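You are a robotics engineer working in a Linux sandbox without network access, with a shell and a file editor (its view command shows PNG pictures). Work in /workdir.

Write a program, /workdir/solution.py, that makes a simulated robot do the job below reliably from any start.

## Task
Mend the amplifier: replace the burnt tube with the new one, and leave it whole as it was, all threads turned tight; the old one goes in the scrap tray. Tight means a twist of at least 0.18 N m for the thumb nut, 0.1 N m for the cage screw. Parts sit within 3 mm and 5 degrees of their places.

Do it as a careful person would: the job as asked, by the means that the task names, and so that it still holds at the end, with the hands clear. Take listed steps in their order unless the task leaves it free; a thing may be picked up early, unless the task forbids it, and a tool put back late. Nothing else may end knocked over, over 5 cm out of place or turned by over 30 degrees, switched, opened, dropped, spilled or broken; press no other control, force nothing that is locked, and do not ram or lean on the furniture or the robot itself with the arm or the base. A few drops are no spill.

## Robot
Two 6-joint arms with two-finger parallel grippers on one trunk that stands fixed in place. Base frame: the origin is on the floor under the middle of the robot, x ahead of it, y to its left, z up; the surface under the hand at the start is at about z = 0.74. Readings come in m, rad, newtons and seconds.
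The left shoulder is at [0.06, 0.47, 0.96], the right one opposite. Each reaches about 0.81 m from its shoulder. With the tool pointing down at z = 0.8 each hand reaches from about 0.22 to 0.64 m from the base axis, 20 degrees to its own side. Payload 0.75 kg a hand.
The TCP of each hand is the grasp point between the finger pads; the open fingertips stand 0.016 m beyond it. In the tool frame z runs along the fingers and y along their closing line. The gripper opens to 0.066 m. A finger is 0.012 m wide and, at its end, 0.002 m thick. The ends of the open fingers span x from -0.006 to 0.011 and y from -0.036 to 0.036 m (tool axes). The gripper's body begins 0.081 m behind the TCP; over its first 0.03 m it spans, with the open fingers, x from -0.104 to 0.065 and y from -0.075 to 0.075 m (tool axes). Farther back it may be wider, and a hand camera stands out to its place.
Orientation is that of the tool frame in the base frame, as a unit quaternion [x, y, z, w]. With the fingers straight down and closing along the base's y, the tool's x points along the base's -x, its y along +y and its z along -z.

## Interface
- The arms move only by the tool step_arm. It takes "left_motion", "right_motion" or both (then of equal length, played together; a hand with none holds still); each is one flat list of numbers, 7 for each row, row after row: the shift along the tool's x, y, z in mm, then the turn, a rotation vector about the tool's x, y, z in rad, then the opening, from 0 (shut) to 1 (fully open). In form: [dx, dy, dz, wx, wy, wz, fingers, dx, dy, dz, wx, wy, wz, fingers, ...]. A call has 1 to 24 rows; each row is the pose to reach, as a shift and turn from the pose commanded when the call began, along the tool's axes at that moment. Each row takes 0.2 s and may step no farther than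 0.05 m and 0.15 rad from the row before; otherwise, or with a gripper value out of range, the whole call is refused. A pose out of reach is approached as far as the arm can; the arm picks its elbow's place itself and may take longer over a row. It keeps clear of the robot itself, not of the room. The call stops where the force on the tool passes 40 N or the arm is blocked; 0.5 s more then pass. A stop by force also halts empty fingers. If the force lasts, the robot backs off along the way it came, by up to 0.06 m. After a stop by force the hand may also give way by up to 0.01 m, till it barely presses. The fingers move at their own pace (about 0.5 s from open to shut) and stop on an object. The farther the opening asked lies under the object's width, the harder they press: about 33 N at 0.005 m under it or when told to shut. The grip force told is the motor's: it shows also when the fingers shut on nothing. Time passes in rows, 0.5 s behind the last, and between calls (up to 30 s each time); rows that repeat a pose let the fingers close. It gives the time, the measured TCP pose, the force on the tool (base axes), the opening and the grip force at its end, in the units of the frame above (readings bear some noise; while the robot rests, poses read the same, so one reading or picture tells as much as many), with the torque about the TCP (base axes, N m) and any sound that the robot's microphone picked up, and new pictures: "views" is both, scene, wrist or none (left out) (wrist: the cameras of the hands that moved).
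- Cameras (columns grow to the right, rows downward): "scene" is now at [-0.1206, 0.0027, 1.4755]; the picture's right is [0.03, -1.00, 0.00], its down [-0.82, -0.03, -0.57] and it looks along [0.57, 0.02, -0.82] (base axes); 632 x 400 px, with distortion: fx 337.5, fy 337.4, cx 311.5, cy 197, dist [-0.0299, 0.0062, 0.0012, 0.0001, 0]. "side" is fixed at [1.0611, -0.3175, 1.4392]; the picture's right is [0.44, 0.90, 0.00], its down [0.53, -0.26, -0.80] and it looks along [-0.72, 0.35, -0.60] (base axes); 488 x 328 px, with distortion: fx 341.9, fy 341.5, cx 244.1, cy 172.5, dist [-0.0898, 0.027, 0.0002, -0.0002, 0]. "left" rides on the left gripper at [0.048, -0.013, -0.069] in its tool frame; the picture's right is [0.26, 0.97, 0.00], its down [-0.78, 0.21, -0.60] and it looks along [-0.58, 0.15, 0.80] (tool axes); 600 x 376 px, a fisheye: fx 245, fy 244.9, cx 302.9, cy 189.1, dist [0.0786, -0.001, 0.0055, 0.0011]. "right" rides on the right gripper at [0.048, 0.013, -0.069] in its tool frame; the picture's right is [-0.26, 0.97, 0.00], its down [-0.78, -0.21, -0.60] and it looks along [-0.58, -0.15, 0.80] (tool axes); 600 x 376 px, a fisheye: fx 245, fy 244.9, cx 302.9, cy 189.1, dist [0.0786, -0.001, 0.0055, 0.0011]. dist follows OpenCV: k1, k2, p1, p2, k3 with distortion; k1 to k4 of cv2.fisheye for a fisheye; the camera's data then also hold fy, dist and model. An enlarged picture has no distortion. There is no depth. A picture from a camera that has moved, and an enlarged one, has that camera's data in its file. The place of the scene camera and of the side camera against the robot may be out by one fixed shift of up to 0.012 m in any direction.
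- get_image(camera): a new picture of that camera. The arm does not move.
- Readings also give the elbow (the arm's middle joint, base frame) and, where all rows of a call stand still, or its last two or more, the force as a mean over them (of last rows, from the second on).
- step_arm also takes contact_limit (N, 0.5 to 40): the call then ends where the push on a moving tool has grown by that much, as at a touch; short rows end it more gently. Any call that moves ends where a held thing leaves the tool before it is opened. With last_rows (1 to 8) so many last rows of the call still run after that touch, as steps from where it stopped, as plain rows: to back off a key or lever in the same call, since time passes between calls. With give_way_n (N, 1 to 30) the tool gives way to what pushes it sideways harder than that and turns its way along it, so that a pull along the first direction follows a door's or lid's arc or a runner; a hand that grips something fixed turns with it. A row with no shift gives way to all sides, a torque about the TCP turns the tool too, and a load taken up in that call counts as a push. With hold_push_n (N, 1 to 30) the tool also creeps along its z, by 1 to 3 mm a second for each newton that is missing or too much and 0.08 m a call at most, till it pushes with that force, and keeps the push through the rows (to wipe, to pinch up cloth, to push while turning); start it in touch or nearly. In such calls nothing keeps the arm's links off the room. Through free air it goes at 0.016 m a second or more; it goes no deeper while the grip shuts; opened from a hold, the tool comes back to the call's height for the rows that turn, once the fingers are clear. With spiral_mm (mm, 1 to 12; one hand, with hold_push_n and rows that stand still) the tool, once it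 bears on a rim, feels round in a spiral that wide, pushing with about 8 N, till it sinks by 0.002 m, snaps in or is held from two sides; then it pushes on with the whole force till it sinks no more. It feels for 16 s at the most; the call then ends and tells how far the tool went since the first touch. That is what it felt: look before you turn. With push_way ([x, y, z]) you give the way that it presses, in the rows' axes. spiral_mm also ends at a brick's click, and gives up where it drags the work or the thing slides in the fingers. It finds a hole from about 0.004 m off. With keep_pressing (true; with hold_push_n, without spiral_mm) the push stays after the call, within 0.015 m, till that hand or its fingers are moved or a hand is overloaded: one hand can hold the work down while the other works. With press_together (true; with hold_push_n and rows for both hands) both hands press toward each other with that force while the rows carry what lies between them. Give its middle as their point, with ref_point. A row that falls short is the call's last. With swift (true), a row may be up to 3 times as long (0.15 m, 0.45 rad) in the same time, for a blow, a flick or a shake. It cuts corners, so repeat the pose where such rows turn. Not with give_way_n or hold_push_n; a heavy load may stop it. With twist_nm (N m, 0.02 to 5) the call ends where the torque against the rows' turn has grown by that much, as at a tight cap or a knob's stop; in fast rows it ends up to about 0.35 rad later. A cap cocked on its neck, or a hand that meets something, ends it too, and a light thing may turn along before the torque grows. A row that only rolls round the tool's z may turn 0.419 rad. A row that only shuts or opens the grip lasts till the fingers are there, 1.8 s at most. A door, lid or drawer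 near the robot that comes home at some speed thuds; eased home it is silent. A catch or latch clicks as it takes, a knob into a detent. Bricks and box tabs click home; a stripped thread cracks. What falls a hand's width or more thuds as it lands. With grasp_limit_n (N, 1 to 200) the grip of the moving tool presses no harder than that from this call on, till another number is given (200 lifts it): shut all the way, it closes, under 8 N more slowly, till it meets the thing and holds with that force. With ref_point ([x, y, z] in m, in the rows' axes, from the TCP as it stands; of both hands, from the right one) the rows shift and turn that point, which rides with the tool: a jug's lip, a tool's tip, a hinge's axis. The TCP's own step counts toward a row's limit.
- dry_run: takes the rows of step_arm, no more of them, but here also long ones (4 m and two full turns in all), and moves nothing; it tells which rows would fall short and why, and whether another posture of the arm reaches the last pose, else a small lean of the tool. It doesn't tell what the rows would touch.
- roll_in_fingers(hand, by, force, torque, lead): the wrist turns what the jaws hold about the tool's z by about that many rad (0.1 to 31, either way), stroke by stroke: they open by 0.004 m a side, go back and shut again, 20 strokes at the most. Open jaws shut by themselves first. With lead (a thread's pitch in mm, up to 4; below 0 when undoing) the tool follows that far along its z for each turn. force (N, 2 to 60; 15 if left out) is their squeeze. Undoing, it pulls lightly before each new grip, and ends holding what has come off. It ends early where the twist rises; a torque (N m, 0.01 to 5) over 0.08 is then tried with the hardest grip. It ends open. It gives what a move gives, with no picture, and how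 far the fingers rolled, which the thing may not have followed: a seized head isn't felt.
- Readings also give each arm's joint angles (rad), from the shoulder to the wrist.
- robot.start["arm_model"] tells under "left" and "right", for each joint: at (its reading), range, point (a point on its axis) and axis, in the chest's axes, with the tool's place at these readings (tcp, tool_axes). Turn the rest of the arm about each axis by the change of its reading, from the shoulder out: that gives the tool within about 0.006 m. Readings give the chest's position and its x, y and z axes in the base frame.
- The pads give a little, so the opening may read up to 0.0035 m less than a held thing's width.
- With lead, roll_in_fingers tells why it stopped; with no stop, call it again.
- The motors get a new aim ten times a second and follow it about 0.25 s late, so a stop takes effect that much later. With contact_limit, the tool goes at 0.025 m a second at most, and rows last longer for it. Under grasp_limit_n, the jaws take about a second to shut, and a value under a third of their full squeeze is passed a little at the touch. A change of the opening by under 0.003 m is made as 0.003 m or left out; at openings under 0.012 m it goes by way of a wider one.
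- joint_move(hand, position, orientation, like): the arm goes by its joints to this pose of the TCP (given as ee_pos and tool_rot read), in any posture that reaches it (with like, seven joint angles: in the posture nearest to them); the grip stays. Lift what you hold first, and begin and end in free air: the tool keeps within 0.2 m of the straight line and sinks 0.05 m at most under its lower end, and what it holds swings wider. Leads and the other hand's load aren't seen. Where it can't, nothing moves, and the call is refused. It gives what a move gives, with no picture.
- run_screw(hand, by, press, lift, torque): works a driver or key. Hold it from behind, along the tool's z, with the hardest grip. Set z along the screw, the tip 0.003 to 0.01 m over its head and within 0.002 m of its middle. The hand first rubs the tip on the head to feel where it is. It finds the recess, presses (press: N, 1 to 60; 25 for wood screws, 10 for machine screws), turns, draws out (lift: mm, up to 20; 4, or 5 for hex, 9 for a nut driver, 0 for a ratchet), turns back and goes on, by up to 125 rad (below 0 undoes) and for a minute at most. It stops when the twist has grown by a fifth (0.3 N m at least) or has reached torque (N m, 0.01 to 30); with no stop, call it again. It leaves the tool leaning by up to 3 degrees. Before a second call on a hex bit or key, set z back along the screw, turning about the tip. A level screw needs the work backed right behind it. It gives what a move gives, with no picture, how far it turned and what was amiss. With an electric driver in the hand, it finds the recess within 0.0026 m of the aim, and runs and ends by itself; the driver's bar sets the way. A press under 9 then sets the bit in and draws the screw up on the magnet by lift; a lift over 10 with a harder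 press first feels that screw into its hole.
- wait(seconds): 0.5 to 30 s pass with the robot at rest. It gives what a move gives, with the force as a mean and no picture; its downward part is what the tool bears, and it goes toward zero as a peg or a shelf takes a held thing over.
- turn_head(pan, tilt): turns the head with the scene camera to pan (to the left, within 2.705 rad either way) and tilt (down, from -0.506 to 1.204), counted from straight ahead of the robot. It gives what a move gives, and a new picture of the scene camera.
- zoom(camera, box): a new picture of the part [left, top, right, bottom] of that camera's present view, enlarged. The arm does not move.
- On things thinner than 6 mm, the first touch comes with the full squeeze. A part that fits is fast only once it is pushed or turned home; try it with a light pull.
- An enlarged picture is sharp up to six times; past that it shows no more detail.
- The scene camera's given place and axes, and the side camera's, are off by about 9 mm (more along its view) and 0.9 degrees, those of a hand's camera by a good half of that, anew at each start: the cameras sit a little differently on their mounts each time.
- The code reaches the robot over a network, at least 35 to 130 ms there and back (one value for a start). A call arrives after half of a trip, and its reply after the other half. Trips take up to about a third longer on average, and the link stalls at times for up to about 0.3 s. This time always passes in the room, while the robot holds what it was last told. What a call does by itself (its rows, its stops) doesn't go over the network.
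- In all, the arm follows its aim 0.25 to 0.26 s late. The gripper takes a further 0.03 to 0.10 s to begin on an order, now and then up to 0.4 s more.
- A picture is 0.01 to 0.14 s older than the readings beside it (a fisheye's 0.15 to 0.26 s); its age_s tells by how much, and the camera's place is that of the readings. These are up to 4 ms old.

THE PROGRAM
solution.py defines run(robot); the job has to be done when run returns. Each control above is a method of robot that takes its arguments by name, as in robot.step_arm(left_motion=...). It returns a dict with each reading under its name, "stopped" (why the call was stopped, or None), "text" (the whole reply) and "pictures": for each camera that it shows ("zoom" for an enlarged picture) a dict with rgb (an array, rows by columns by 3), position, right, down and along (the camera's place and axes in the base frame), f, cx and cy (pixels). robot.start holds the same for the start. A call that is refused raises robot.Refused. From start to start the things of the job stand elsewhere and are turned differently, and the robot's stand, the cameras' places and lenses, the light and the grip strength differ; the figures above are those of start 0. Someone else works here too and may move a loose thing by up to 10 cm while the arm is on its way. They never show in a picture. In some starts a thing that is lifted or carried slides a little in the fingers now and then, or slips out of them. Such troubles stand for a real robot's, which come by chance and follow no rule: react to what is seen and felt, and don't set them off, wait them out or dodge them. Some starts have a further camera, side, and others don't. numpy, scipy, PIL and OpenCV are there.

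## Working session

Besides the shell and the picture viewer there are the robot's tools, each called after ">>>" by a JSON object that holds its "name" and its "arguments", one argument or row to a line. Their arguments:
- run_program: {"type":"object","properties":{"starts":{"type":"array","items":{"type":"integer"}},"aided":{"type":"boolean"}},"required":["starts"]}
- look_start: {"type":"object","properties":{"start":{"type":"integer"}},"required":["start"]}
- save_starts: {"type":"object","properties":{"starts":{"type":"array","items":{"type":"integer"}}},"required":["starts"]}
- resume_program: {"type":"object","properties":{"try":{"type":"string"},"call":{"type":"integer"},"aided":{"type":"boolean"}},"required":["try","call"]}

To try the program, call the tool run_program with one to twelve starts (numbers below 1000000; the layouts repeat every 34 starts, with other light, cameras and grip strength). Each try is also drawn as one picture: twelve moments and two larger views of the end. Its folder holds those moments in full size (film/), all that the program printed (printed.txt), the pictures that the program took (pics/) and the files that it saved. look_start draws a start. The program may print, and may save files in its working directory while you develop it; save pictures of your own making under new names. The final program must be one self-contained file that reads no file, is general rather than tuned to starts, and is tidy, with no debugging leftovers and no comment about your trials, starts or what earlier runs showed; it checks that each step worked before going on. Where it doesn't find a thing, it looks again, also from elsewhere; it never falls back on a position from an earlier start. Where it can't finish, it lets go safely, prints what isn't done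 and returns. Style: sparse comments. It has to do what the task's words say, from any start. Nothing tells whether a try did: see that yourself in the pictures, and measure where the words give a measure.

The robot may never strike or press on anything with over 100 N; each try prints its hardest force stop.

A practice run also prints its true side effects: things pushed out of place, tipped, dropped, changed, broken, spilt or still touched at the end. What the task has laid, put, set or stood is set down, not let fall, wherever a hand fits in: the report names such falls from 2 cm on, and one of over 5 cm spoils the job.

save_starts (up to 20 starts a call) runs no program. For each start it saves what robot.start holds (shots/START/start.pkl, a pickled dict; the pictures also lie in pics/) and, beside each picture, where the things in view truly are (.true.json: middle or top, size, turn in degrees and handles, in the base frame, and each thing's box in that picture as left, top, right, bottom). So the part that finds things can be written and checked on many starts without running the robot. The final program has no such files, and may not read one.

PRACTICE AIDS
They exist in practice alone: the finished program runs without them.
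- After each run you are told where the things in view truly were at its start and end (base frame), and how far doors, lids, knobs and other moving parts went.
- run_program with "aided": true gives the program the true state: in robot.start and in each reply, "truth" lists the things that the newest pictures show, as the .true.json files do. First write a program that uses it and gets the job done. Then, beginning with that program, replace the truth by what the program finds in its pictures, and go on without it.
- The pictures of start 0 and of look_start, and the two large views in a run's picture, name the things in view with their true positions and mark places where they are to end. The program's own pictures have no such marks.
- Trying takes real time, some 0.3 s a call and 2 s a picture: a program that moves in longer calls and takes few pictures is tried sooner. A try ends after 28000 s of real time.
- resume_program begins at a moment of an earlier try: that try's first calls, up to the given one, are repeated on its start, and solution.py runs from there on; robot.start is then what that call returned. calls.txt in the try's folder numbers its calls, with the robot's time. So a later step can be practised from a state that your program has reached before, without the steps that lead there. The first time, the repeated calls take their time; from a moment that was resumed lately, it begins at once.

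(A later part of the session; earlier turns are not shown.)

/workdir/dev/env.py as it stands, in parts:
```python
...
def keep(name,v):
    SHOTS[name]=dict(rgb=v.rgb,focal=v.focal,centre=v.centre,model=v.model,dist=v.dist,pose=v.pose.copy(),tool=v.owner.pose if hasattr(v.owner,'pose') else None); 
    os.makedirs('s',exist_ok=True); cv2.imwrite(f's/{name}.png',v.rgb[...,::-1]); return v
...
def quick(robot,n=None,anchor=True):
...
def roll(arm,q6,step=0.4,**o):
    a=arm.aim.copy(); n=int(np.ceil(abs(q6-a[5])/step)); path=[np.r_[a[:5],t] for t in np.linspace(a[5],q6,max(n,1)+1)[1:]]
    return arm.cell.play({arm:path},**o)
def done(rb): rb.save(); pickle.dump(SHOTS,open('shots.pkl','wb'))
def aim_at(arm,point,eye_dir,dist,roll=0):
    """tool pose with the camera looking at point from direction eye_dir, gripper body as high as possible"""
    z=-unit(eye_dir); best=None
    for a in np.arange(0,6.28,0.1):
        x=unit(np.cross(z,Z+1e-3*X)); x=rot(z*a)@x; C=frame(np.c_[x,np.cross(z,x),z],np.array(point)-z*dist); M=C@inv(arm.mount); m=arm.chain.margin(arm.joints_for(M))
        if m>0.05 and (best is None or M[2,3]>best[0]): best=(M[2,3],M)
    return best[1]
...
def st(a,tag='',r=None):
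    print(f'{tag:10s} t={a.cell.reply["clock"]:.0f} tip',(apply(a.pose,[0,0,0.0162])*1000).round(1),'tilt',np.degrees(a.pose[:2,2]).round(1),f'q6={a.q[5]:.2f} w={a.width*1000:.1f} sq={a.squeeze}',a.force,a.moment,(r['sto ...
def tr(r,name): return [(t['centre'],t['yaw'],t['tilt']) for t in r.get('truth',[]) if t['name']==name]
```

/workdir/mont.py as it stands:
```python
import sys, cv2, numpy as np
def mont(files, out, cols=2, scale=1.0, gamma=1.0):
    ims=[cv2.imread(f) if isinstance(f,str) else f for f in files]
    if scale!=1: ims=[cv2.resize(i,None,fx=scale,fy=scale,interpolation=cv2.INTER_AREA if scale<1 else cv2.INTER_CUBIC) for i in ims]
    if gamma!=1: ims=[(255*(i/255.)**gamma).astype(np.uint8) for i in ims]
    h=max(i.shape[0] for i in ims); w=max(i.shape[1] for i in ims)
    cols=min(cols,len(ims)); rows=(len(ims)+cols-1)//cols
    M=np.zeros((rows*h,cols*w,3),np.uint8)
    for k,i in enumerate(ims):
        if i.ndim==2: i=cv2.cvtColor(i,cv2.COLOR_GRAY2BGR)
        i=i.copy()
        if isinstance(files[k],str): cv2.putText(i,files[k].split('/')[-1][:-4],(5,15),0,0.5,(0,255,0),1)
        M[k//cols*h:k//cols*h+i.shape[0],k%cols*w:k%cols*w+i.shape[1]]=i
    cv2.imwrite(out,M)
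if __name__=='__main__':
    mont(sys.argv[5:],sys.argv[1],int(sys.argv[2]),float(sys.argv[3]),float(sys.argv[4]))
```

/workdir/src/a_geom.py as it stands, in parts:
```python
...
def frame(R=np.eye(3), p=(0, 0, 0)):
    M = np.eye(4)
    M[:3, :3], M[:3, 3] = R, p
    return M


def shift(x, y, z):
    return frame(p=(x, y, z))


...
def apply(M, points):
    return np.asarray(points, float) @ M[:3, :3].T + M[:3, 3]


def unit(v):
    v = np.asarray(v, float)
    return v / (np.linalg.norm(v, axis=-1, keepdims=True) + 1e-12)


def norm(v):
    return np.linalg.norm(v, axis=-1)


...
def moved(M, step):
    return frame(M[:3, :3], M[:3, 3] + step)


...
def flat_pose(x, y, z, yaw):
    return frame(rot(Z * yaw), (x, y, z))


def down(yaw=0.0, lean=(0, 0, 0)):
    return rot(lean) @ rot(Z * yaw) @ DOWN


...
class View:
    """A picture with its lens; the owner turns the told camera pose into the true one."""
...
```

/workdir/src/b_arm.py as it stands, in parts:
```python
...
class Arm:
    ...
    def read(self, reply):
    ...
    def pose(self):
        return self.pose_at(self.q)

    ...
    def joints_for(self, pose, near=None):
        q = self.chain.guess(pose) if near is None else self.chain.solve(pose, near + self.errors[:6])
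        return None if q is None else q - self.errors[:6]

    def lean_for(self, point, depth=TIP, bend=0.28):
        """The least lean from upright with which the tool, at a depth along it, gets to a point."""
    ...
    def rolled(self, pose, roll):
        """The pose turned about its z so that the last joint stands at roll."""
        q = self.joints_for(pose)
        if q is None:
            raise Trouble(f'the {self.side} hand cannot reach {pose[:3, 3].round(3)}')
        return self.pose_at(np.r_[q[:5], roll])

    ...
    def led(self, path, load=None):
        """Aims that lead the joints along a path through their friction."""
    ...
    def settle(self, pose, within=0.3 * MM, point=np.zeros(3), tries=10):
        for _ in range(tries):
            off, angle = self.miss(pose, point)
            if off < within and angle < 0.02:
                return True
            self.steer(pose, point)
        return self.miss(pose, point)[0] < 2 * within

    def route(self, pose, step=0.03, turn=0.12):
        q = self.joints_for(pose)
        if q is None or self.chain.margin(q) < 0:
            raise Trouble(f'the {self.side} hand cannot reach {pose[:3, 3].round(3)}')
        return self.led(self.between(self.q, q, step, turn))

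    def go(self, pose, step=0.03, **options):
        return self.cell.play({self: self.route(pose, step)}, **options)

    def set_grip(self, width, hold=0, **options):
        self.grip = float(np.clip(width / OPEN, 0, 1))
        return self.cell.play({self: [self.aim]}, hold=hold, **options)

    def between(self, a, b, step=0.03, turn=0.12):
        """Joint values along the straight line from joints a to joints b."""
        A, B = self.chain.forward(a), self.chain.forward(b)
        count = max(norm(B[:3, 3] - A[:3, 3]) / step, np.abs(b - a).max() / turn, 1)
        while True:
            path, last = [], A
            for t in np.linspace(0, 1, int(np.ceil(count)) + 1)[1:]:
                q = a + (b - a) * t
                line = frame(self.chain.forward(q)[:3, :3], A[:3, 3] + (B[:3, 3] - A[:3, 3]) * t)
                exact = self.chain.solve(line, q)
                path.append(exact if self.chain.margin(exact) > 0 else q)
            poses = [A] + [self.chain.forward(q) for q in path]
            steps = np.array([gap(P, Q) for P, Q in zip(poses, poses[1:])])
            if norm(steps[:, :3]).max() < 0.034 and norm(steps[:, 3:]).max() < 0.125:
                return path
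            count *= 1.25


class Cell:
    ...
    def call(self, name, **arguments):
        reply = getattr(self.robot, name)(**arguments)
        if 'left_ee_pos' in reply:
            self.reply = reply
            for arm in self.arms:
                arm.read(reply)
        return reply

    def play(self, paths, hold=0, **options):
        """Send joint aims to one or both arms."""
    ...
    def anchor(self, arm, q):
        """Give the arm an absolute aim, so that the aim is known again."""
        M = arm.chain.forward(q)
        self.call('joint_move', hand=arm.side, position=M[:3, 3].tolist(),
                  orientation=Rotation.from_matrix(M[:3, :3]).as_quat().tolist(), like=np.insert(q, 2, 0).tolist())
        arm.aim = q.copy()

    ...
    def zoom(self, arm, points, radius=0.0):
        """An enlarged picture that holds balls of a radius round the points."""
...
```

View /workdir/v/a.png

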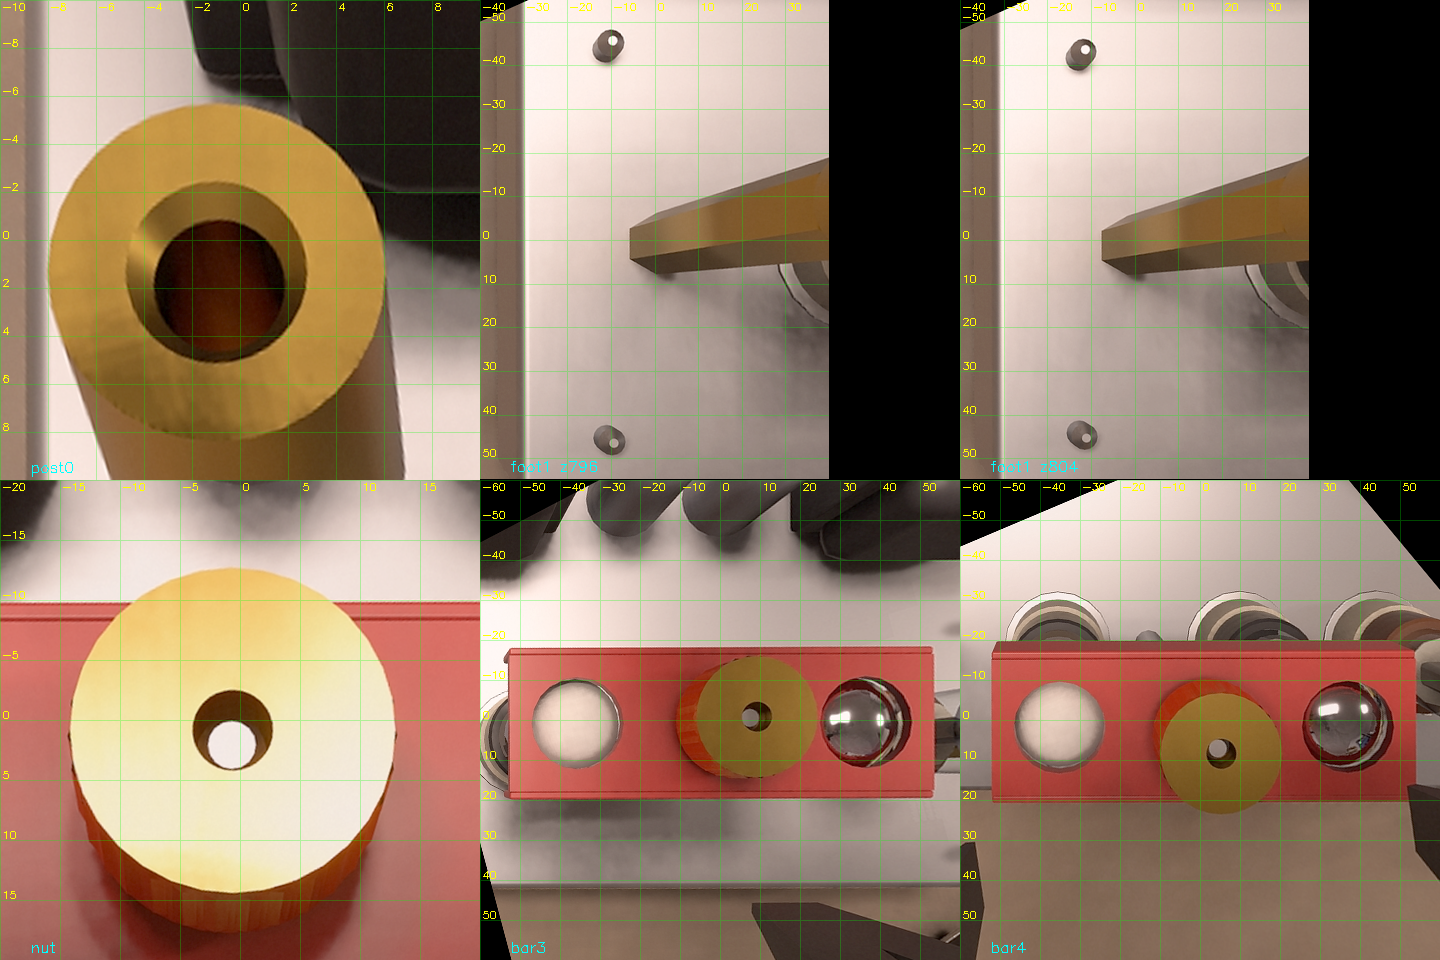

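```bash
cd /workdir; cat > solution.py <<'EOF'
exec(open('/workdir/dev/env.py').read())
P=np.array([0.0,0.0,0.0162])
def at(arm,S,h,q6=None):
    p=S+Z*h; lean=arm.lean_for(p); return arm.rolled(frame(down(0,lean),p+Z*norm(lean)*0.008)@shift(*-P),arm.q[5] if q6 is None else q6)
def pic(cell,arm,name,*things):
    v=cell.call('get_image',camera=arm.side); keep(name,View(v['pictures'][arm.side],arm,arm.q.copy())); print(name,[tr(v,t) for t in things])
def run(robot):
    rb,cell=quick(robot); L,R=cell.arms
    try:
        A=flat_pose(0.4081,0.1106,0,-np.pi/2); N=apply(A,[-0.024,0,0.887])
        L.go(frame(down(-1),[0.35,0.25,1.05])); L.grip=0.038/OPEN
        L.go(at(L,N,0.05,-2.9)); L.go(at(L,N,0.005)); pic(cell,L,'n0')
        for i in range(12):
            L.settle(at(L,N,0.0),1.0*MM,P,4)
            r=L.set_grip(0); st(L,'shut'); r=roll(L,2.9,0.415); t=tr(r,'thumb nut'); print(i,t)
            if i>3:
                z=L.pose[2,3]; a=L.aim.copy(); cell.play({L:L.led([L.joints_for(moved(L.pose,Z*0.003),L.q)])}); dz=L.pose[2,3]-z; st(L,f'lift {dz*1000:.1f}',cell.reply); print(tr(cell.reply,'thumb nut'))
                if dz>0.0015: break
            L.set_grip(0.038); roll(L,-2.9,0.415)
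        L.go(moved(L.pose,Z*0.04),0.01); st(L,'up'); pic(cell,L,'n1','thumb nut'); keep('n1z',cell.zoom(L,apply(L.pose,[0,0,0.005]),0.025))
    finally: done(rb)
EOF
```

```text
(no output)
```

>>> {"name": "resume_program", "arguments": {
  "try": "019_start0",
  "call": 217,
  "aided": true
}}

```text
start 0: the program ran to its end; ended at 417 s after 73 calls; force stops 0; side effects: pa nut is still touched; picture: runs/020_start0/film.png
truly, at the start (base frame, m): tube retainer bar middle [0.409, 0.134, 0.879], turned -90.0 degrees; tube cage middle [0.409, 0.11, 0.873], turned -90.0 degrees; rectifier tube middle [0.409, 0.044, 0.838], turned -90.0 degrees; tube middle [0.409, 0.098, 0.842], turned -90.0 degrees; tube middle [0.317, -0.064, 0.755], turned 11.0 degrees; thumb nut middle [0.409, 0.134, 0.893], turned -90.0 degrees; cage screw middle [0.409, 0.218, 0.916], turned -90.0 degrees; cage screw middle [0.409, 0.002, 0.916], turned -90.0 degrees; burnt tube middle [0.409, 0.17, 0.842], turned -90.0 degrees; scrap top [0.47, -0.274, 0.744], turned -108.0 degrees; tube power amplifier middle [0.445, 0.11, 0.829], turned -90.0 degrees; cross screwdriver middle [0.497, -0.129, 0.755], turned -6.0 degrees; scrap tray middle [0.47, -0.274, 0.756], turned -108.0 degrees
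truly, at the end (base frame, m): tube retainer bar middle [0.409, 0.134, 0.879], turned -90.0 degrees; tube cage middle [0.382, 0.45, 0.817], turned 0.0 degrees; rectifier tube middle [0.409, 0.044, 0.838], turned -90.0 degrees; tube middle [0.409, 0.098, 0.842], turned -90.0 degrees; tube middle [0.317, -0.064, 0.755], turned 11.0 degrees; thumb nut middle [0.409, 0.134, 0.938], turned -25.0 degrees; cage screw middle [0.275, 0.45, 0.86], turned 152.0 degrees; cage screw middle [0.494, 0.448, 0.867], turned -101.0 degrees; burnt tube middle [0.409, 0.17, 0.842], turned -90.0 degrees; scrap top [0.47, -0.274, 0.744], turned -108.0 degrees; tube power amplifier middle [0.445, 0.11, 0.829], turned -90.0 degrees; leaflet middle [0.702, 0.244, 0.873], turned -76.0 degrees; cross screwdriver middle [0.497, -0.129, 0.755], turned -6.0 degrees; scrap tray middle [0.47, -0.274, 0.756], turned -108.0 degrees
 t=323 tip [407.2 134.4 887.2] tilt [ 0.4 -0.6] q6=-2.90 w=25.2 sq=33.2 [-4.9  5.9  0.4] [-0.34 -0.02  0.07]  
1 [([0.409, 0.134, 0.895], -149.0, 0)]
shut       t=333 tip [406.3 134.7 886.7] tilt [ 0.3 -0.4] q6=-2.90 w=25.2 sq=32.2 [ 2.8 -4.2  4.8] [0.19 0.31 0.06]  
2 [([0.409, 0.134, 0.896], -179.0, 0)]
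shut       t=345 tip [407.7 134.3 886.2] tilt [ 0.7 -0.6] q6=-2.88 w=25.2 sq=32.9 [-1.9  0.9 -0.3] [-0.29  0.08 -0.04]  
3 [([0.409, 0.134, 0.897], 151.0, 0)]
shut       t=353 tip [407.6 134.5 886. ] tilt [ 0.6 -0.6] q6=-2.90 w=25.2 sq=33.0 [-2.5 -0.5  0.1] [ 0.13 -0.19  0.04]  
4 [([0.409, 0.134, 0.898], 121.0, 0)]
lift 0.3   t=357 tip [407.9 134.5 886.8] tilt [ 0.6 -0.6] q6=2.89 w=25.2 sq=33.2 [ -4.9   2.8 -10.2] [-0.15 -0.46 -0.01]  
[([0.409, 0.134, 0.898], 121.0, 0)]
shut       t=365 tip [407.8 134.2 887.6] tilt [ 0.2 -0.4] q6=-2.89 w=25.2 sq=32.9 [ 5.3 -7.   4.5] [0.45 0.08 0.02]  
5 [([0.409, 0.134, 0.898], 91.0, 0)]
lift 0.2   t=369 tip [407.7 134.2 888.1] tilt [ 0.3 -0.4] q6=2.89 w=25.2 sq=33.1 [ -4.8   3.3 -10.7] [-0.19 -0.5  -0.02]  
[([0.409, 0.134, 0.898], 92.0, 0)]
shut       t=375 tip [407.8 134.1 886.4] tilt [ 0.5 -0.7] q6=-2.90 w=25.2 sq=33.1 [ 7.6 -8.4  0.6] [0.34 0.05 0.02]  
6 [([0.409, 0.134, 0.899], 62.0, 2)]
lift 1.2   t=379 tip [407.7 134.8 888.3] tilt [ 0.4 -0.6] q6=2.89 w=25.2 sq=32.9 [ 3.7 -5.2 -4.5] [-0.04  0.01  0.01]  
[([0.409, 0.134, 0.9], 62.0, 2)]
shut       t=387 tip [407.2 134.3 886.2] tilt [ 0.8 -0.6] q6=-2.88 w=25.2 sq=33.3 [ 10.  -10.4   7.5] [0.26 0.37 0.05]  
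7 [([0.409, 0.134, 0.899], 32.0, 1)]
lift 0.5   t=391 tip [407.7 135.3 886.7] tilt [ 0.7 -0.5] q6=2.89 w=25.2 sq=32.9 [-2.2  1.3 -6.2] [-0.23 -0.26  0.01]  
[([0.409, 0.134, 0.899], 32.0, 1)]
shut       t=398 tip [407.7 134.6 887.3] tilt [ 0.3 -0.7] q6=-2.91 w=25.2 sq=33.0 [ 4.1 -6.   4.8] [0.3  0.15 0.05]  
8 [([0.409, 0.134, 0.899], 4.0, 1)]
lift 0.5   t=402 tip [407.8 134.8 887.8] tilt [ 0.4 -0.6] q6=2.89 w=25.2 sq=33.1 [-2.7  3.2 -6.9] [-0.19 -0.23  0.  ]  
[([0.409, 0.134, 0.9], 4.0, 1)]
shut       t=411 tip [407.6 134.7 890.4] tilt [ 0.3 -0.2] q6=-2.89 w=25.2 sq=33.0 [-9.5  8.4  0.2] [-0.27 -0.17  0.03]  
9 [([0.409, 0.134, 0.899], -25.0, 0)]
lift 1.9   t=415 tip [407.8 134.9 892.5] tilt [-0.2 -0. ] q6=2.89 w=25.2 sq=33.2 [-7.8  6.8 -4.6] [-0.26 -0.17  0.04]  
[([0.409, 0.134, 0.901], -25.0, 0)]
up         t=416 tip [407.8 135.1 928.6] tilt [-0.4  0.2] q6=2.89 w=25.2 sq=33.5 [ 0.4 -1.3 -8.7] [-0.27 -0.21  0.03]  
n1 [[([0.409, 0.134, 0.937], -25.0, 1)]]
```

```bash
cd /workdir; tail -1 runs/020_start0/calls.txt; head -12 runs/020_start0/printed.txt | cut -c1-160; python mont.py v/a.png 3 0.85 0.7 runs/020_start0/s/*.png
```

```text
290 416.6 s zoom
n0 []
shut       t=314 tip [407.9 134.2 886.5] tilt [ 0.6 -0.7] q6=-2.89 w=25.2 sq=32.9 [-0.7 -1.2  2. ] [ 0.26 -0.17  0.02]  
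0 [([0.409, 0.134, 0.894], -119.0, 0)]
shut       t=323 tip [407.2 134.4 887.2] tilt [ 0.4 -0.6] q6=-2.90 w=25.2 sq=33.2 [-4.9  5.9  0.4] [-0.34 -0.02  0.07]  
1 [([0.409, 0.134, 0.895], -149.0, 0)]
shut       t=333 tip [406.3 134.7 886.7] tilt [ 0.3 -0.4] q6=-2.90 w=25.2 sq=32.2 [ 2.8 -4.2  4.8] [0.19 0.31 0.06]  
2 [([0.409, 0.134, 0.896], -179.0, 0)]
shut       t=345 tip [407.7 134.3 886.2] tilt [ 0.7 -0.6] q6=-2.88 w=25.2 sq=32.9 [-1.9  0.9 -0.3] [-0.29  0.08 -0.04]  
3 [([0.409, 0.134, 0.897], 151.0, 0)]
shut       t=353 tip [407.6 134.5 886. ] tilt [ 0.6 -0.6] q6=-2.90 w=25.2 sq=33.0 [-2.5 -0.5  0.1] [ 0.13 -0.19  0.04]  
4 [([0.409, 0.134, 0.898], 121.0, 0)]
lift 0.3   t=357 tip [407.9 134.5 886.8] tilt [ 0.6 -0.6] q6=2.89 w=25.2 sq=33.2 [ -4.9   2.8 -10.2] [-0.15 -0.46 -0.01]  
```

View /workdir/v/a.png

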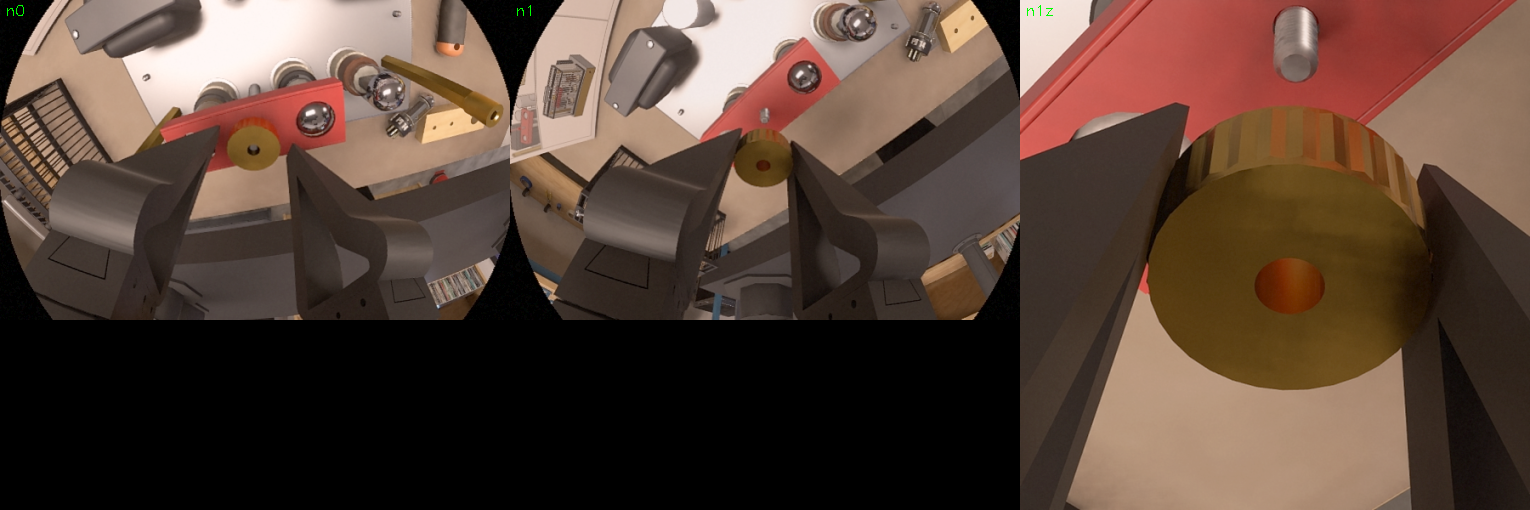

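```bash
cd /workdir; cat > solution.py <<'EOF'
exec(open('/workdir/dev/env.py').read())
P=np.array([0.0,0.0,0.0162])
def pic(cell,arm,name,*things):
    v=cell.call('get_image',camera=arm.side); keep(name,View(v['pictures'][arm.side],arm,arm.q.copy())); print(name,[tr(v,t) for t in things])
def tip(p,yaw): return frame(down(yaw),p)@shift(*-P)
def run(robot):
    rb,cell=quick(robot); L,R=cell.arms
    try:
        A=flat_pose(0.4081,0.1106,0,-np.pi/2)
        L.go(moved(L.pose,Z*0.04)); L.go(tip([0.27,0.3,0.97],0)); L.go(tip([0.27,0.3,0.75],0),0.02)
        for z in (0.742,0.738,0.734): r=L.go(tip([0.27,0.3,z],0)); st(L,'down',r); print(tr(r,'thumb nut'))
        L.set_grip(0.052); L.go(tip([0.27,0.3,0.95],0)); pic(cell,L,'nutpark','thumb nut')
        B=apply(A,[-0.024,0,0.876]); y=-np.pi/2
        L.go(tip(B+Z*0.06,y)); L.go(tip(B+Z*0.02,y)); pic(cell,L,'bar0'); keep('bar0z',cell.zoom(L,B+Z*0.01,0.03)); L.go(tip(B,y)); L.settle(tip(B,y),0.7*MM,P,5); r=L.set_grip(0,hold=1); st(L,'bar',r)
        L.go(tip(B+Z*0.06,y),0.01); st(L,'barup'); pic(cell,L,'bar1','tube retainer bar')
        L.go(tip([0.42,0.32,0.95],0)); L.go(tip([0.42,0.32,0.85],0)); pic(cell,L,'bar2','tube retainer bar')
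        L.go(tip([0.48,0.11,0.96],y))
    except Trouble as e: print(e)
    finally: done(rb)
EOF
cat > solution.py <<'EOF'
exec(open('/workdir/dev/env.py').read())
P=np.array([0.0,0.0,0.0162])
def pic(cell,arm,name,*things):
    v=cell.call('get_image',camera=arm.side); keep(name,View(v['pictures'][arm.side],arm,arm.q.copy())); print(name,[tr(v,t) for t in things])
def tip(p,yaw): return frame(down(yaw),p)@shift(*-P)
def run(robot):
    rb,cell=quick(robot); L,R=cell.arms
    try:
        A=flat_pose(0.4081,0.1106,0,-np.pi/2); y=-np.pi/2
        N=np.array([0.26,0.29,0.0])
        L.go(moved(L.pose,Z*0.04)); L.go(tip(N+Z*0.97,y)); L.go(tip(N+Z*0.75,y),0.02)
        for z in (0.742,0.738,0.734): r=L.go(tip(N+Z*z,y)); st(L,'down',r); print(tr(r,'thumb nut'))
        L.set_grip(0.052); L.go(tip(N+Z*0.95,y)); pic(cell,L,'nutpark','thumb nut')
        B=apply(A,[-0.024,0,0.876])
        L.go(tip(B+Z*0.06,y)); L.go(tip(B+Z*0.02,y)); pic(cell,L,'bar0'); keep('bar0z',cell.zoom(L,B+Z*0.01,0.03)); L.go(tip(B,y)); L.settle(tip(B,y),0.7*MM,P,5); r=L.set_grip(0,hold=1); st(L,'bar',r)
        L.go(tip(B+Z*0.06,y),0.01); st(L,'barup'); pic(cell,L,'bar1','tube retainer bar')
        K=np.array([0.25,0.14,0.0])
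        L.go(tip(K+Z*0.95,y)); L.go(tip(K+Z*0.755,y),0.02)
        for z in (0.745,0.741,0.737): r=L.go(tip(K+Z*z,y)); st(L,'down',r); print(tr(r,'tube retainer bar'))
        L.set_grip(0.052); L.go(tip(K+Z*0.95,y)); pic(cell,L,'barpark','tube retainer bar')
        T=apply(A,[-0.06,0,0.885])
        L.go(tip(T+Z*0.03,y)); pic(cell,L,'t0'); keep('t0z',cell.zoom(L,T-Z*0.03,0.05))
        L.go(tip(T-Z*0.04,y),0.01); L.settle(tip(T-Z*0.04,y),0.7*MM,P,5); st(L,'at tube')
    finally: done(rb)
EOF
```

```text
(no output)
```

>>> {"name": "resume_program", "arguments": {
  "try": "020_start0",
  "call": 290,
  "aided": true
}}

```text
start 0: the program crashed; ended at 456 s after 32 calls; force stops 0; side effects: none; picture: runs/021_start0/film.png
truly, at the start (base frame, m): tube retainer bar middle [0.409, 0.134, 0.879], turned -90.0 degrees; tube cage middle [0.409, 0.11, 0.873], turned -90.0 degrees; rectifier tube middle [0.409, 0.044, 0.838], turned -90.0 degrees; tube middle [0.409, 0.098, 0.842], turned -90.0 degrees; tube middle [0.317, -0.064, 0.755], turned 11.0 degrees; thumb nut middle [0.409, 0.134, 0.893], turned -90.0 degrees; cage screw middle [0.409, 0.218, 0.916], turned -90.0 degrees; cage screw middle [0.409, 0.002, 0.916], turned -90.0 degrees; burnt tube middle [0.409, 0.17, 0.842], turned -90.0 degrees; scrap top [0.47, -0.274, 0.744], turned -108.0 degrees; tube power amplifier middle [0.445, 0.11, 0.829], turned -90.0 degrees; cross screwdriver middle [0.497, -0.129, 0.755], turned -6.0 degrees; scrap tray middle [0.47, -0.274, 0.756], turned -108.0 degrees
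truly, at the end (base frame, m): tube retainer bar middle [0.252, 0.141, 0.746], turned -90.0 degrees; tube cage middle [0.382, 0.45, 0.817], turned 0.0 degrees; rectifier tube middle [0.409, 0.044, 0.838], turned -90.0 degrees; tube middle [0.409, 0.098, 0.842], turned -90.0 degrees; tube middle [0.317, -0.064, 0.755], turned 11.0 degrees; thumb nut middle [0.26, 0.292, 0.748], turned 124.0 degrees; cage screw middle [0.275, 0.45, 0.86], turned 152.0 degrees; burnt tube middle [0.409, 0.17, 0.842], turned -90.0 degrees; scrap top [0.47, -0.274, 0.744], turned -108.0 degrees; tube power amplifier middle [0.445, 0.11, 0.829], turned -90.0 degrees; scrap tray middle [0.47, -0.274, 0.756], turned -108.0 degrees; cross screwdriver middle [0.497, -0.129, 0.755], turned -6.0 degrees
, 0.293, 0.75], 123.0, 0)]
down       t=431 tip [259.2 291.1 739.5] tilt [-0.2  0.4] q6=-0.83 w=25.2 sq=32.7 [-8.9  8.8 18.1] [ 0.05 -0.14  0.07]  
[([0.26, 0.293, 0.748], 123.0, 0)]
down       t=432 tip [259.4 291.  739.5] tilt [-0.1  0.3] q6=-0.82 w=25.2 sq=33.3 [-12.7  12.8  35.1] [0.4  0.03 0.15]  
[([0.26, 0.292, 0.748], 123.0, 0)]
nutpark [[([0.26, 0.292, 0.748], 124.0, 0)]]
bar0 []
bar        t=445 tip [408.9 134.  875.7] tilt [ 0.3 -0.1] q6=-0.80 w=36.8 sq=33.1 [ 8.7 -8.8  3.9] [0.22 0.33 0.  ]  
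barup      t=447 tip [407.7 134.9 931.7] tilt [-0.3  0.3] q6=-0.81 w=36.8 sq=32.9 [ 0.2 -2.5 -8.2] [-0.14 -0.27  0.01]  
bar1 [[([0.409, 0.135, 0.935], -90.0, 0)]]
down       t=452 tip [249.  140.9 747.9] tilt [0.1 0.3] q6=-0.52 w=36.8 sq=32.5 [-3.6  8.1  4.8] [0.23 0.18 0.05]  
[([0.25, 0.141, 0.751], -90.0, 0)]
down       t=453 tip [249.  140.8 747.4] tilt [0.  0.3] q6=-0.52 w=36.8 sq=33.3 [-4.2  7.9  4.9] [0.24 0.17 0.07]  left hand out of reach, approached as far as the arm can: row 1 (row 1: the arm would meet the robot's body; short by 0.004 m and 0.0 rad)
[([0.25, 0.141, 0.751], -91.0, 0)]
down       t=454 tip [249.1 140.6 747.5] tilt [0.1 0.2] q6=-0.52 w=36.8 sq=33.0 [-3.6  6.5  5. ] [0.22 0.21 0.09]  left hand out of reach, approached as far as the arm can: row 1 (row 1: the arm would meet the robot's body; short by 0.004 m and 0.0 rad)
[([0.25, 0.141, 0.751], -91.0, 0)]
Traceback (most recent call last):
  File "solution.py", line 20, in run
    L.set_grip(0.052); L.go(tip(K+Z*0.95,y)); pic(cell,L,'barpark','tube retainer bar')
                       ~~~~^^^^^^^^^^^^^^^^^
  File "/workdir/src/b_arm.py", line 216, in go
    return self.cell.play({self: self.route(pose, step)}, **options)
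           ~~~~~~~~~~~~~~^^^^^^^^^^^^^^^^^^^^^^^^^^^^^^^^^^^^^^^^^^^
  File "/workdir/src/b_arm.py", line 261, in play
    reply = self.call('step_arm', **rows, **options)
  File "/workdir/src/b_arm.py", line 248, in call
    reply = getattr(self.robot, name)(**arguments)
  File "<string>", line 9, in f
Refused: row 1 steps farther than a row can; nothing moved
```

```bash
cd /workdir; tail -1 runs/021_start0/calls.txt; python mont.py v/a.png 3 0.85 0.7 runs/021_start0/s/{nutpark,bar1,barpark,t0,bar0z,t0z}.png
```

```text
321 455.5 s step_arm[ WARN:0@0.015] global loadsave.cpp:275 findDecoder imread_('runs/021_start0/s/barpark.png'): can't open/read file: check file path/integrity
[ WARN:0@0.015] global loadsave.cpp:275 findDecoder imread_('runs/021_start0/s/t0.png'): can't open/read file: check file path/integrity
[ WARN:0@0.022] global loadsave.cpp:275 findDecoder imread_('runs/021_start0/s/t0z.png'): can't open/read file: check file path/integrity
Traceback (most recent call last):
  File "/workdir/mont.py", line 16, in <module>
    mont(sys.argv[5:],sys.argv[1],int(sys.argv[2]),float(sys.argv[3]),float(sys.argv[4]))
    ~~~~^^^^^^^^^^^^^^^^^^^^^^^^^^^^^^^^^^^^^^^^^^^^^^^^^^^^^^^^^^^^^^^^^^^^^^^^^^^^^^^^^
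  File "/workdir/mont.py", line 4, in mont
    if scale!=1: ims=[cv2.resize(i,None,fx=scale,fy=scale,interpolation=cv2.INTER_AREA if scale<1 else cv2.INTER_CUBIC) for i in ims]
                      ~~~~~~~~~~^^^^^^^^^^^^^^^^^^^^^^^^^^^^^^^^^^^^^^^^^^^^^^^^^^^^^^^^^^^^^^^^^^^^^^^^^^^^^^^^^^^^^^^
cv2.error: OpenCV(4.12.0) /io/opencv/modules/imgproc/src/resize.cpp:4208: error: (-215:Assertion failed) !ssize.empty() in function 'resize'
```

View /workdir/v/a.png

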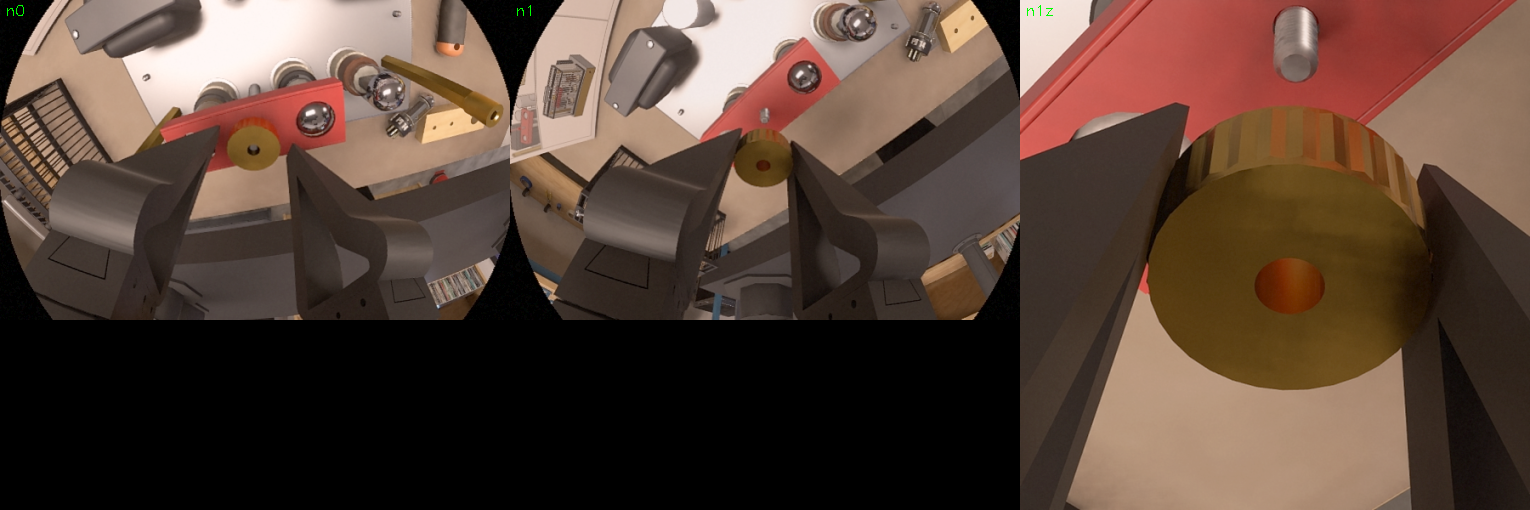

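```bash
cd /workdir; python - <<'EOF'
s=open('src/b_arm.py').read()
s=s.replace("        return self.led(self.between(self.q, q, step, turn))","        path = self.led(self.between(self.q, q, step, turn))\n        return self.between(self.aim, path[0], 0.035, 0.13) + path[1:]")
s=s.replace("if norm(steps[:, :3]).max() < 0.034 and norm(steps[:, 3:]).max() < 0.125:","if norm(steps[:, :3]).max() < 0.04 and norm(steps[:, 3:]).max() < 0.135:")
open('src/b_arm.py','w').write(s)
EOF
cat > solution.py <<'EOF'
exec(open('/workdir/dev/env.py').read())
P=np.array([0.0,0.0,0.0162])
def pic(cell,arm,name,*things):
    v=cell.call('get_image',camera=arm.side); keep(name,View(v['pictures'][arm.side],arm,arm.q.copy())); print(name,[tr(v,t) for t in things])
def tip(p,yaw): return frame(down(yaw),p)@shift(*-P)
def run(robot):
    rb,cell=quick(robot,anchor=False); L,R=cell.arms
    try:
        A=flat_pose(0.4081,0.1106,0,-np.pi/2); y=-np.pi/2
        K=np.array([0.25,0.14,0.0])
        L.go(tip(K+Z*0.95,y)); cell.anchor(L,L.aim); cell.anchor(R,R.aim)
        T=apply(A,[-0.06,0,0.885])
        L.go(tip(T+Z*0.03,y)); pic(cell,L,'t0'); keep('t0z',cell.zoom(L,T-Z*0.03,0.05))
        L.go(tip(T-Z*0.04,y),0.01); L.settle(tip(T-Z*0.04,y),0.7*MM,P,5); st(L,'at tube')
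        r=L.set_grip(0,hold=1); st(L,'shut',r); pic(cell,L,'t1','burnt tube'); M=L.pose
        for h in (0.004,0.008,0.012,0.016,0.02,0.025,0.03,0.04):
            r=L.go(moved(M,Z*h)); st(L,f'pull{h}',r); print(tr(r,'burnt tube'))
            if L.pose[2,3]-M[2,3]>0.016: break
        L.go(moved(M,Z*0.11),0.02); pic(cell,L,'t2','burnt tube')
        # show the pins to the other hand
        L.go(frame(down(y,[-0.9,0,0]),[0.36,0.12,1.05]),hold=2); E=apply(L.pose,[0,0,0.062]); d=L.pose[:3,2]; print('end',E,d)
        R.grip=1
        R.go(aim_at(R,E,unit(d+0.25*Z),0.17),hold=2); pic(cell,R,'e0','burnt tube'); keep('e0z',cell.zoom(R,E,0.022))
        R.go(aim_at(R,E,unit(d+1.1*Z),0.17),hold=2); keep('e1z',cell.zoom(R,E-0.02*d,0.04))
        R.go(frame(down(0.5),[0.3,-0.2,1.05]))
        L.go(frame(down(y),[0.36,0.3,1.05]))
        R.go(aim_at(R,apply(A,[-0.06,0,0.81]),[-0.35,-0.45,1],0.3),hold=2); keep('s0',cell.zoom(R,apply(A,[-0.06,0,0.81]),0.025)); R.go(frame(down(0.5),[0.3,-0.2,1.05]))
        L.go(moved(M,[0,0.0,0.12]),hold=2); keep('s1',cell.zoom(L,apply(A,[-0.06,0,0.81]),0.025)); pic(cell,L,'t3','burnt tube')
    finally: done(rb)
EOF
```

```text
(no output)
```

>>> {"name": "resume_program", "arguments": {
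  "try": "021_start0",
  "call": 321,
  "aided": true
}}

```text
start 0: the program ran to its end; ended at 499 s after 34 calls; force stops 0; side effects: pa tube burnt is still touched; picture: runs/022_start0/film.png
truly, at the start (base frame, m): tube retainer bar middle [0.409, 0.134, 0.879], turned -90.0 degrees; tube cage middle [0.409, 0.11, 0.873], turned -90.0 degrees; rectifier tube middle [0.409, 0.044, 0.838], turned -90.0 degrees; tube middle [0.409, 0.098, 0.842], turned -90.0 degrees; tube middle [0.317, -0.064, 0.755], turned 11.0 degrees; thumb nut middle [0.409, 0.134, 0.893], turned -90.0 degrees; cage screw middle [0.409, 0.218, 0.916], turned -90.0 degrees; cage screw middle [0.409, 0.002, 0.916], turned -90.0 degrees; burnt tube middle [0.409, 0.17, 0.842], turned -90.0 degrees; scrap top [0.47, -0.274, 0.744], turned -108.0 degrees; tube power amplifier middle [0.445, 0.11, 0.829], turned -90.0 degrees; cross screwdriver middle [0.497, -0.129, 0.755], turned -6.0 degrees; scrap tray middle [0.47, -0.274, 0.756], turned -108.0 degrees
truly, at the end (base frame, m): tube retainer bar middle [0.252, 0.141, 0.746], turned -90.0 degrees; tube cage middle [0.382, 0.45, 0.817], turned 0.0 degrees; rectifier tube middle [0.409, 0.044, 0.838], turned -90.0 degrees; tube middle [0.409, 0.098, 0.842], turned -90.0 degrees; tube middle [0.317, -0.064, 0.755], turned 11.0 degrees; thumb nut middle [0.26, 0.292, 0.748], turned 124.0 degrees; cage screw middle [0.275, 0.45, 0.86], turned 152.0 degrees; burnt tube middle [0.41, 0.17, 0.963], turned -90.0 degrees; scrap top [0.47, -0.274, 0.744], turned -108.0 degrees; tube power amplifier middle [0.445, 0.11, 0.829], turned -90.0 degrees; leaflet middle [0.702, 0.244, 0.873], turned -76.0 degrees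; scrap tray middle [0.47, -0.274, 0.756], turned -108.0 degrees; cross screwdriver middle [0.497, -0.129, 0.755], turned -6.0 degrees
t0 []
at tube    t=466 tip [407.8 170.4 845.1] tilt [-0.1  0. ] q6=-0.86 w=51.6 sq=0.0 [ 2.4 -0.5  2.4] [ 0.27  0.14 -0.04]  
shut       t=468 tip [407.9 170.2 844.6] tilt [-0.   0.1] q6=-0.86 w=24.4 sq=33.2 [-6.3  6.7  0.1] [-0.32 -0.4  -0.06]  
t1 [[([0.409, 0.17, 0.842], -90.0, 0)]]
pull0.004  t=468 tip [407.8 170.3 847. ] tilt [-0.1  0.1] q6=-0.86 w=24.4 sq=32.7 [ 8.2 -7.4 -5.4] [ 0.16  0.14 -0.02]  heard: pop
[([0.409, 0.17, 0.844], -90.0, 0)]
pull0.008  t=469 tip [407.7 170.4 849.6] tilt [-0.1  0.1] q6=-0.86 w=24.4 sq=32.7 [ 1.4 -1.3 -9.2] [-0.19 -0.3  -0.01]  
[([0.409, 0.17, 0.847], -90.0, 0)]
pull0.012  t=470 tip [407.7 170.3 853.1] tilt [-0.1  0.1] q6=-0.86 w=24.4 sq=33.0 [ 0.3 -1.1 -9.1] [-0.21 -0.29 -0.02]  
[([0.409, 0.17, 0.851], -90.0, 0)]
pull0.016  t=471 tip [407.4 170.7 857.5] tilt [-0.2  0.2] q6=-0.86 w=24.4 sq=33.0 [ 0.2 -0.5 -8.7] [-0.14 -0.3  -0.01]  
[([0.408, 0.17, 0.855], -90.0, 0)]
pull0.02   t=471 tip [407.3 170.7 861.1] tilt [-0.3  0.3] q6=-0.86 w=24.4 sq=32.8 [ 0.8  0.3 -9.5] [-0.17 -0.25 -0.01]  
[([0.408, 0.171, 0.859], -90.0, 0)]
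t2 [[([0.408, 0.17, 0.949], -90.0, 0)]]
end [0.3597 0.0708 1.0085] [-0.0046 -0.7819 -0.6234]
e0 [[([0.36, 0.105, 1.036], -90.0, 52)]]
t3 [[([0.41, 0.17, 0.963], -90.0, 0)]]
```

```bash
cd /workdir; tail -1 runs/022_start0/calls.txt; head -12 runs/022_start0/printed.txt | cut -c1-200; rm -f v/a.png; python mont.py v/a.png 3 0.85 0.7 runs/022_start0/s/{t0z,e0z,e1z,s0,s1,t1,t2,e0,t3}.png
```

```text
355 499.2 s get_image
t0 []
at tube    t=466 tip [407.8 170.4 845.1] tilt [-0.1  0. ] q6=-0.86 w=51.6 sq=0.0 [ 2.4 -0.5  2.4] [ 0.27  0.14 -0.04]  
shut       t=468 tip [407.9 170.2 844.6] tilt [-0.   0.1] q6=-0.86 w=24.4 sq=33.2 [-6.3  6.7  0.1] [-0.32 -0.4  -0.06]  
t1 [[([0.409, 0.17, 0.842], -90.0, 0)]]
pull0.004  t=468 tip [407.8 170.3 847. ] tilt [-0.1  0.1] q6=-0.86 w=24.4 sq=32.7 [ 8.2 -7.4 -5.4] [ 0.16  0.14 -0.02]  heard: pop
[([0.409, 0.17, 0.844], -90.0, 0)]
pull0.008  t=469 tip [407.7 170.4 849.6] tilt [-0.1  0.1] q6=-0.86 w=24.4 sq=32.7 [ 1.4 -1.3 -9.2] [-0.19 -0.3  -0.01]  
[([0.409, 0.17, 0.847], -90.0, 0)]
pull0.012  t=470 tip [407.7 170.3 853.1] tilt [-0.1  0.1] q6=-0.86 w=24.4 sq=33.0 [ 0.3 -1.1 -9.1] [-0.21 -0.29 -0.02]  
[([0.409, 0.17, 0.851], -90.0, 0)]
pull0.016  t=471 tip [407.4 170.7 857.5] tilt [-0.2  0.2] q6=-0.86 w=24.4 sq=33.0 [ 0.2 -0.5 -8.7] [-0.14 -0.3  -0.01]  
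[([0.408, 0.17, 0.855], -90.0, 0)]
```

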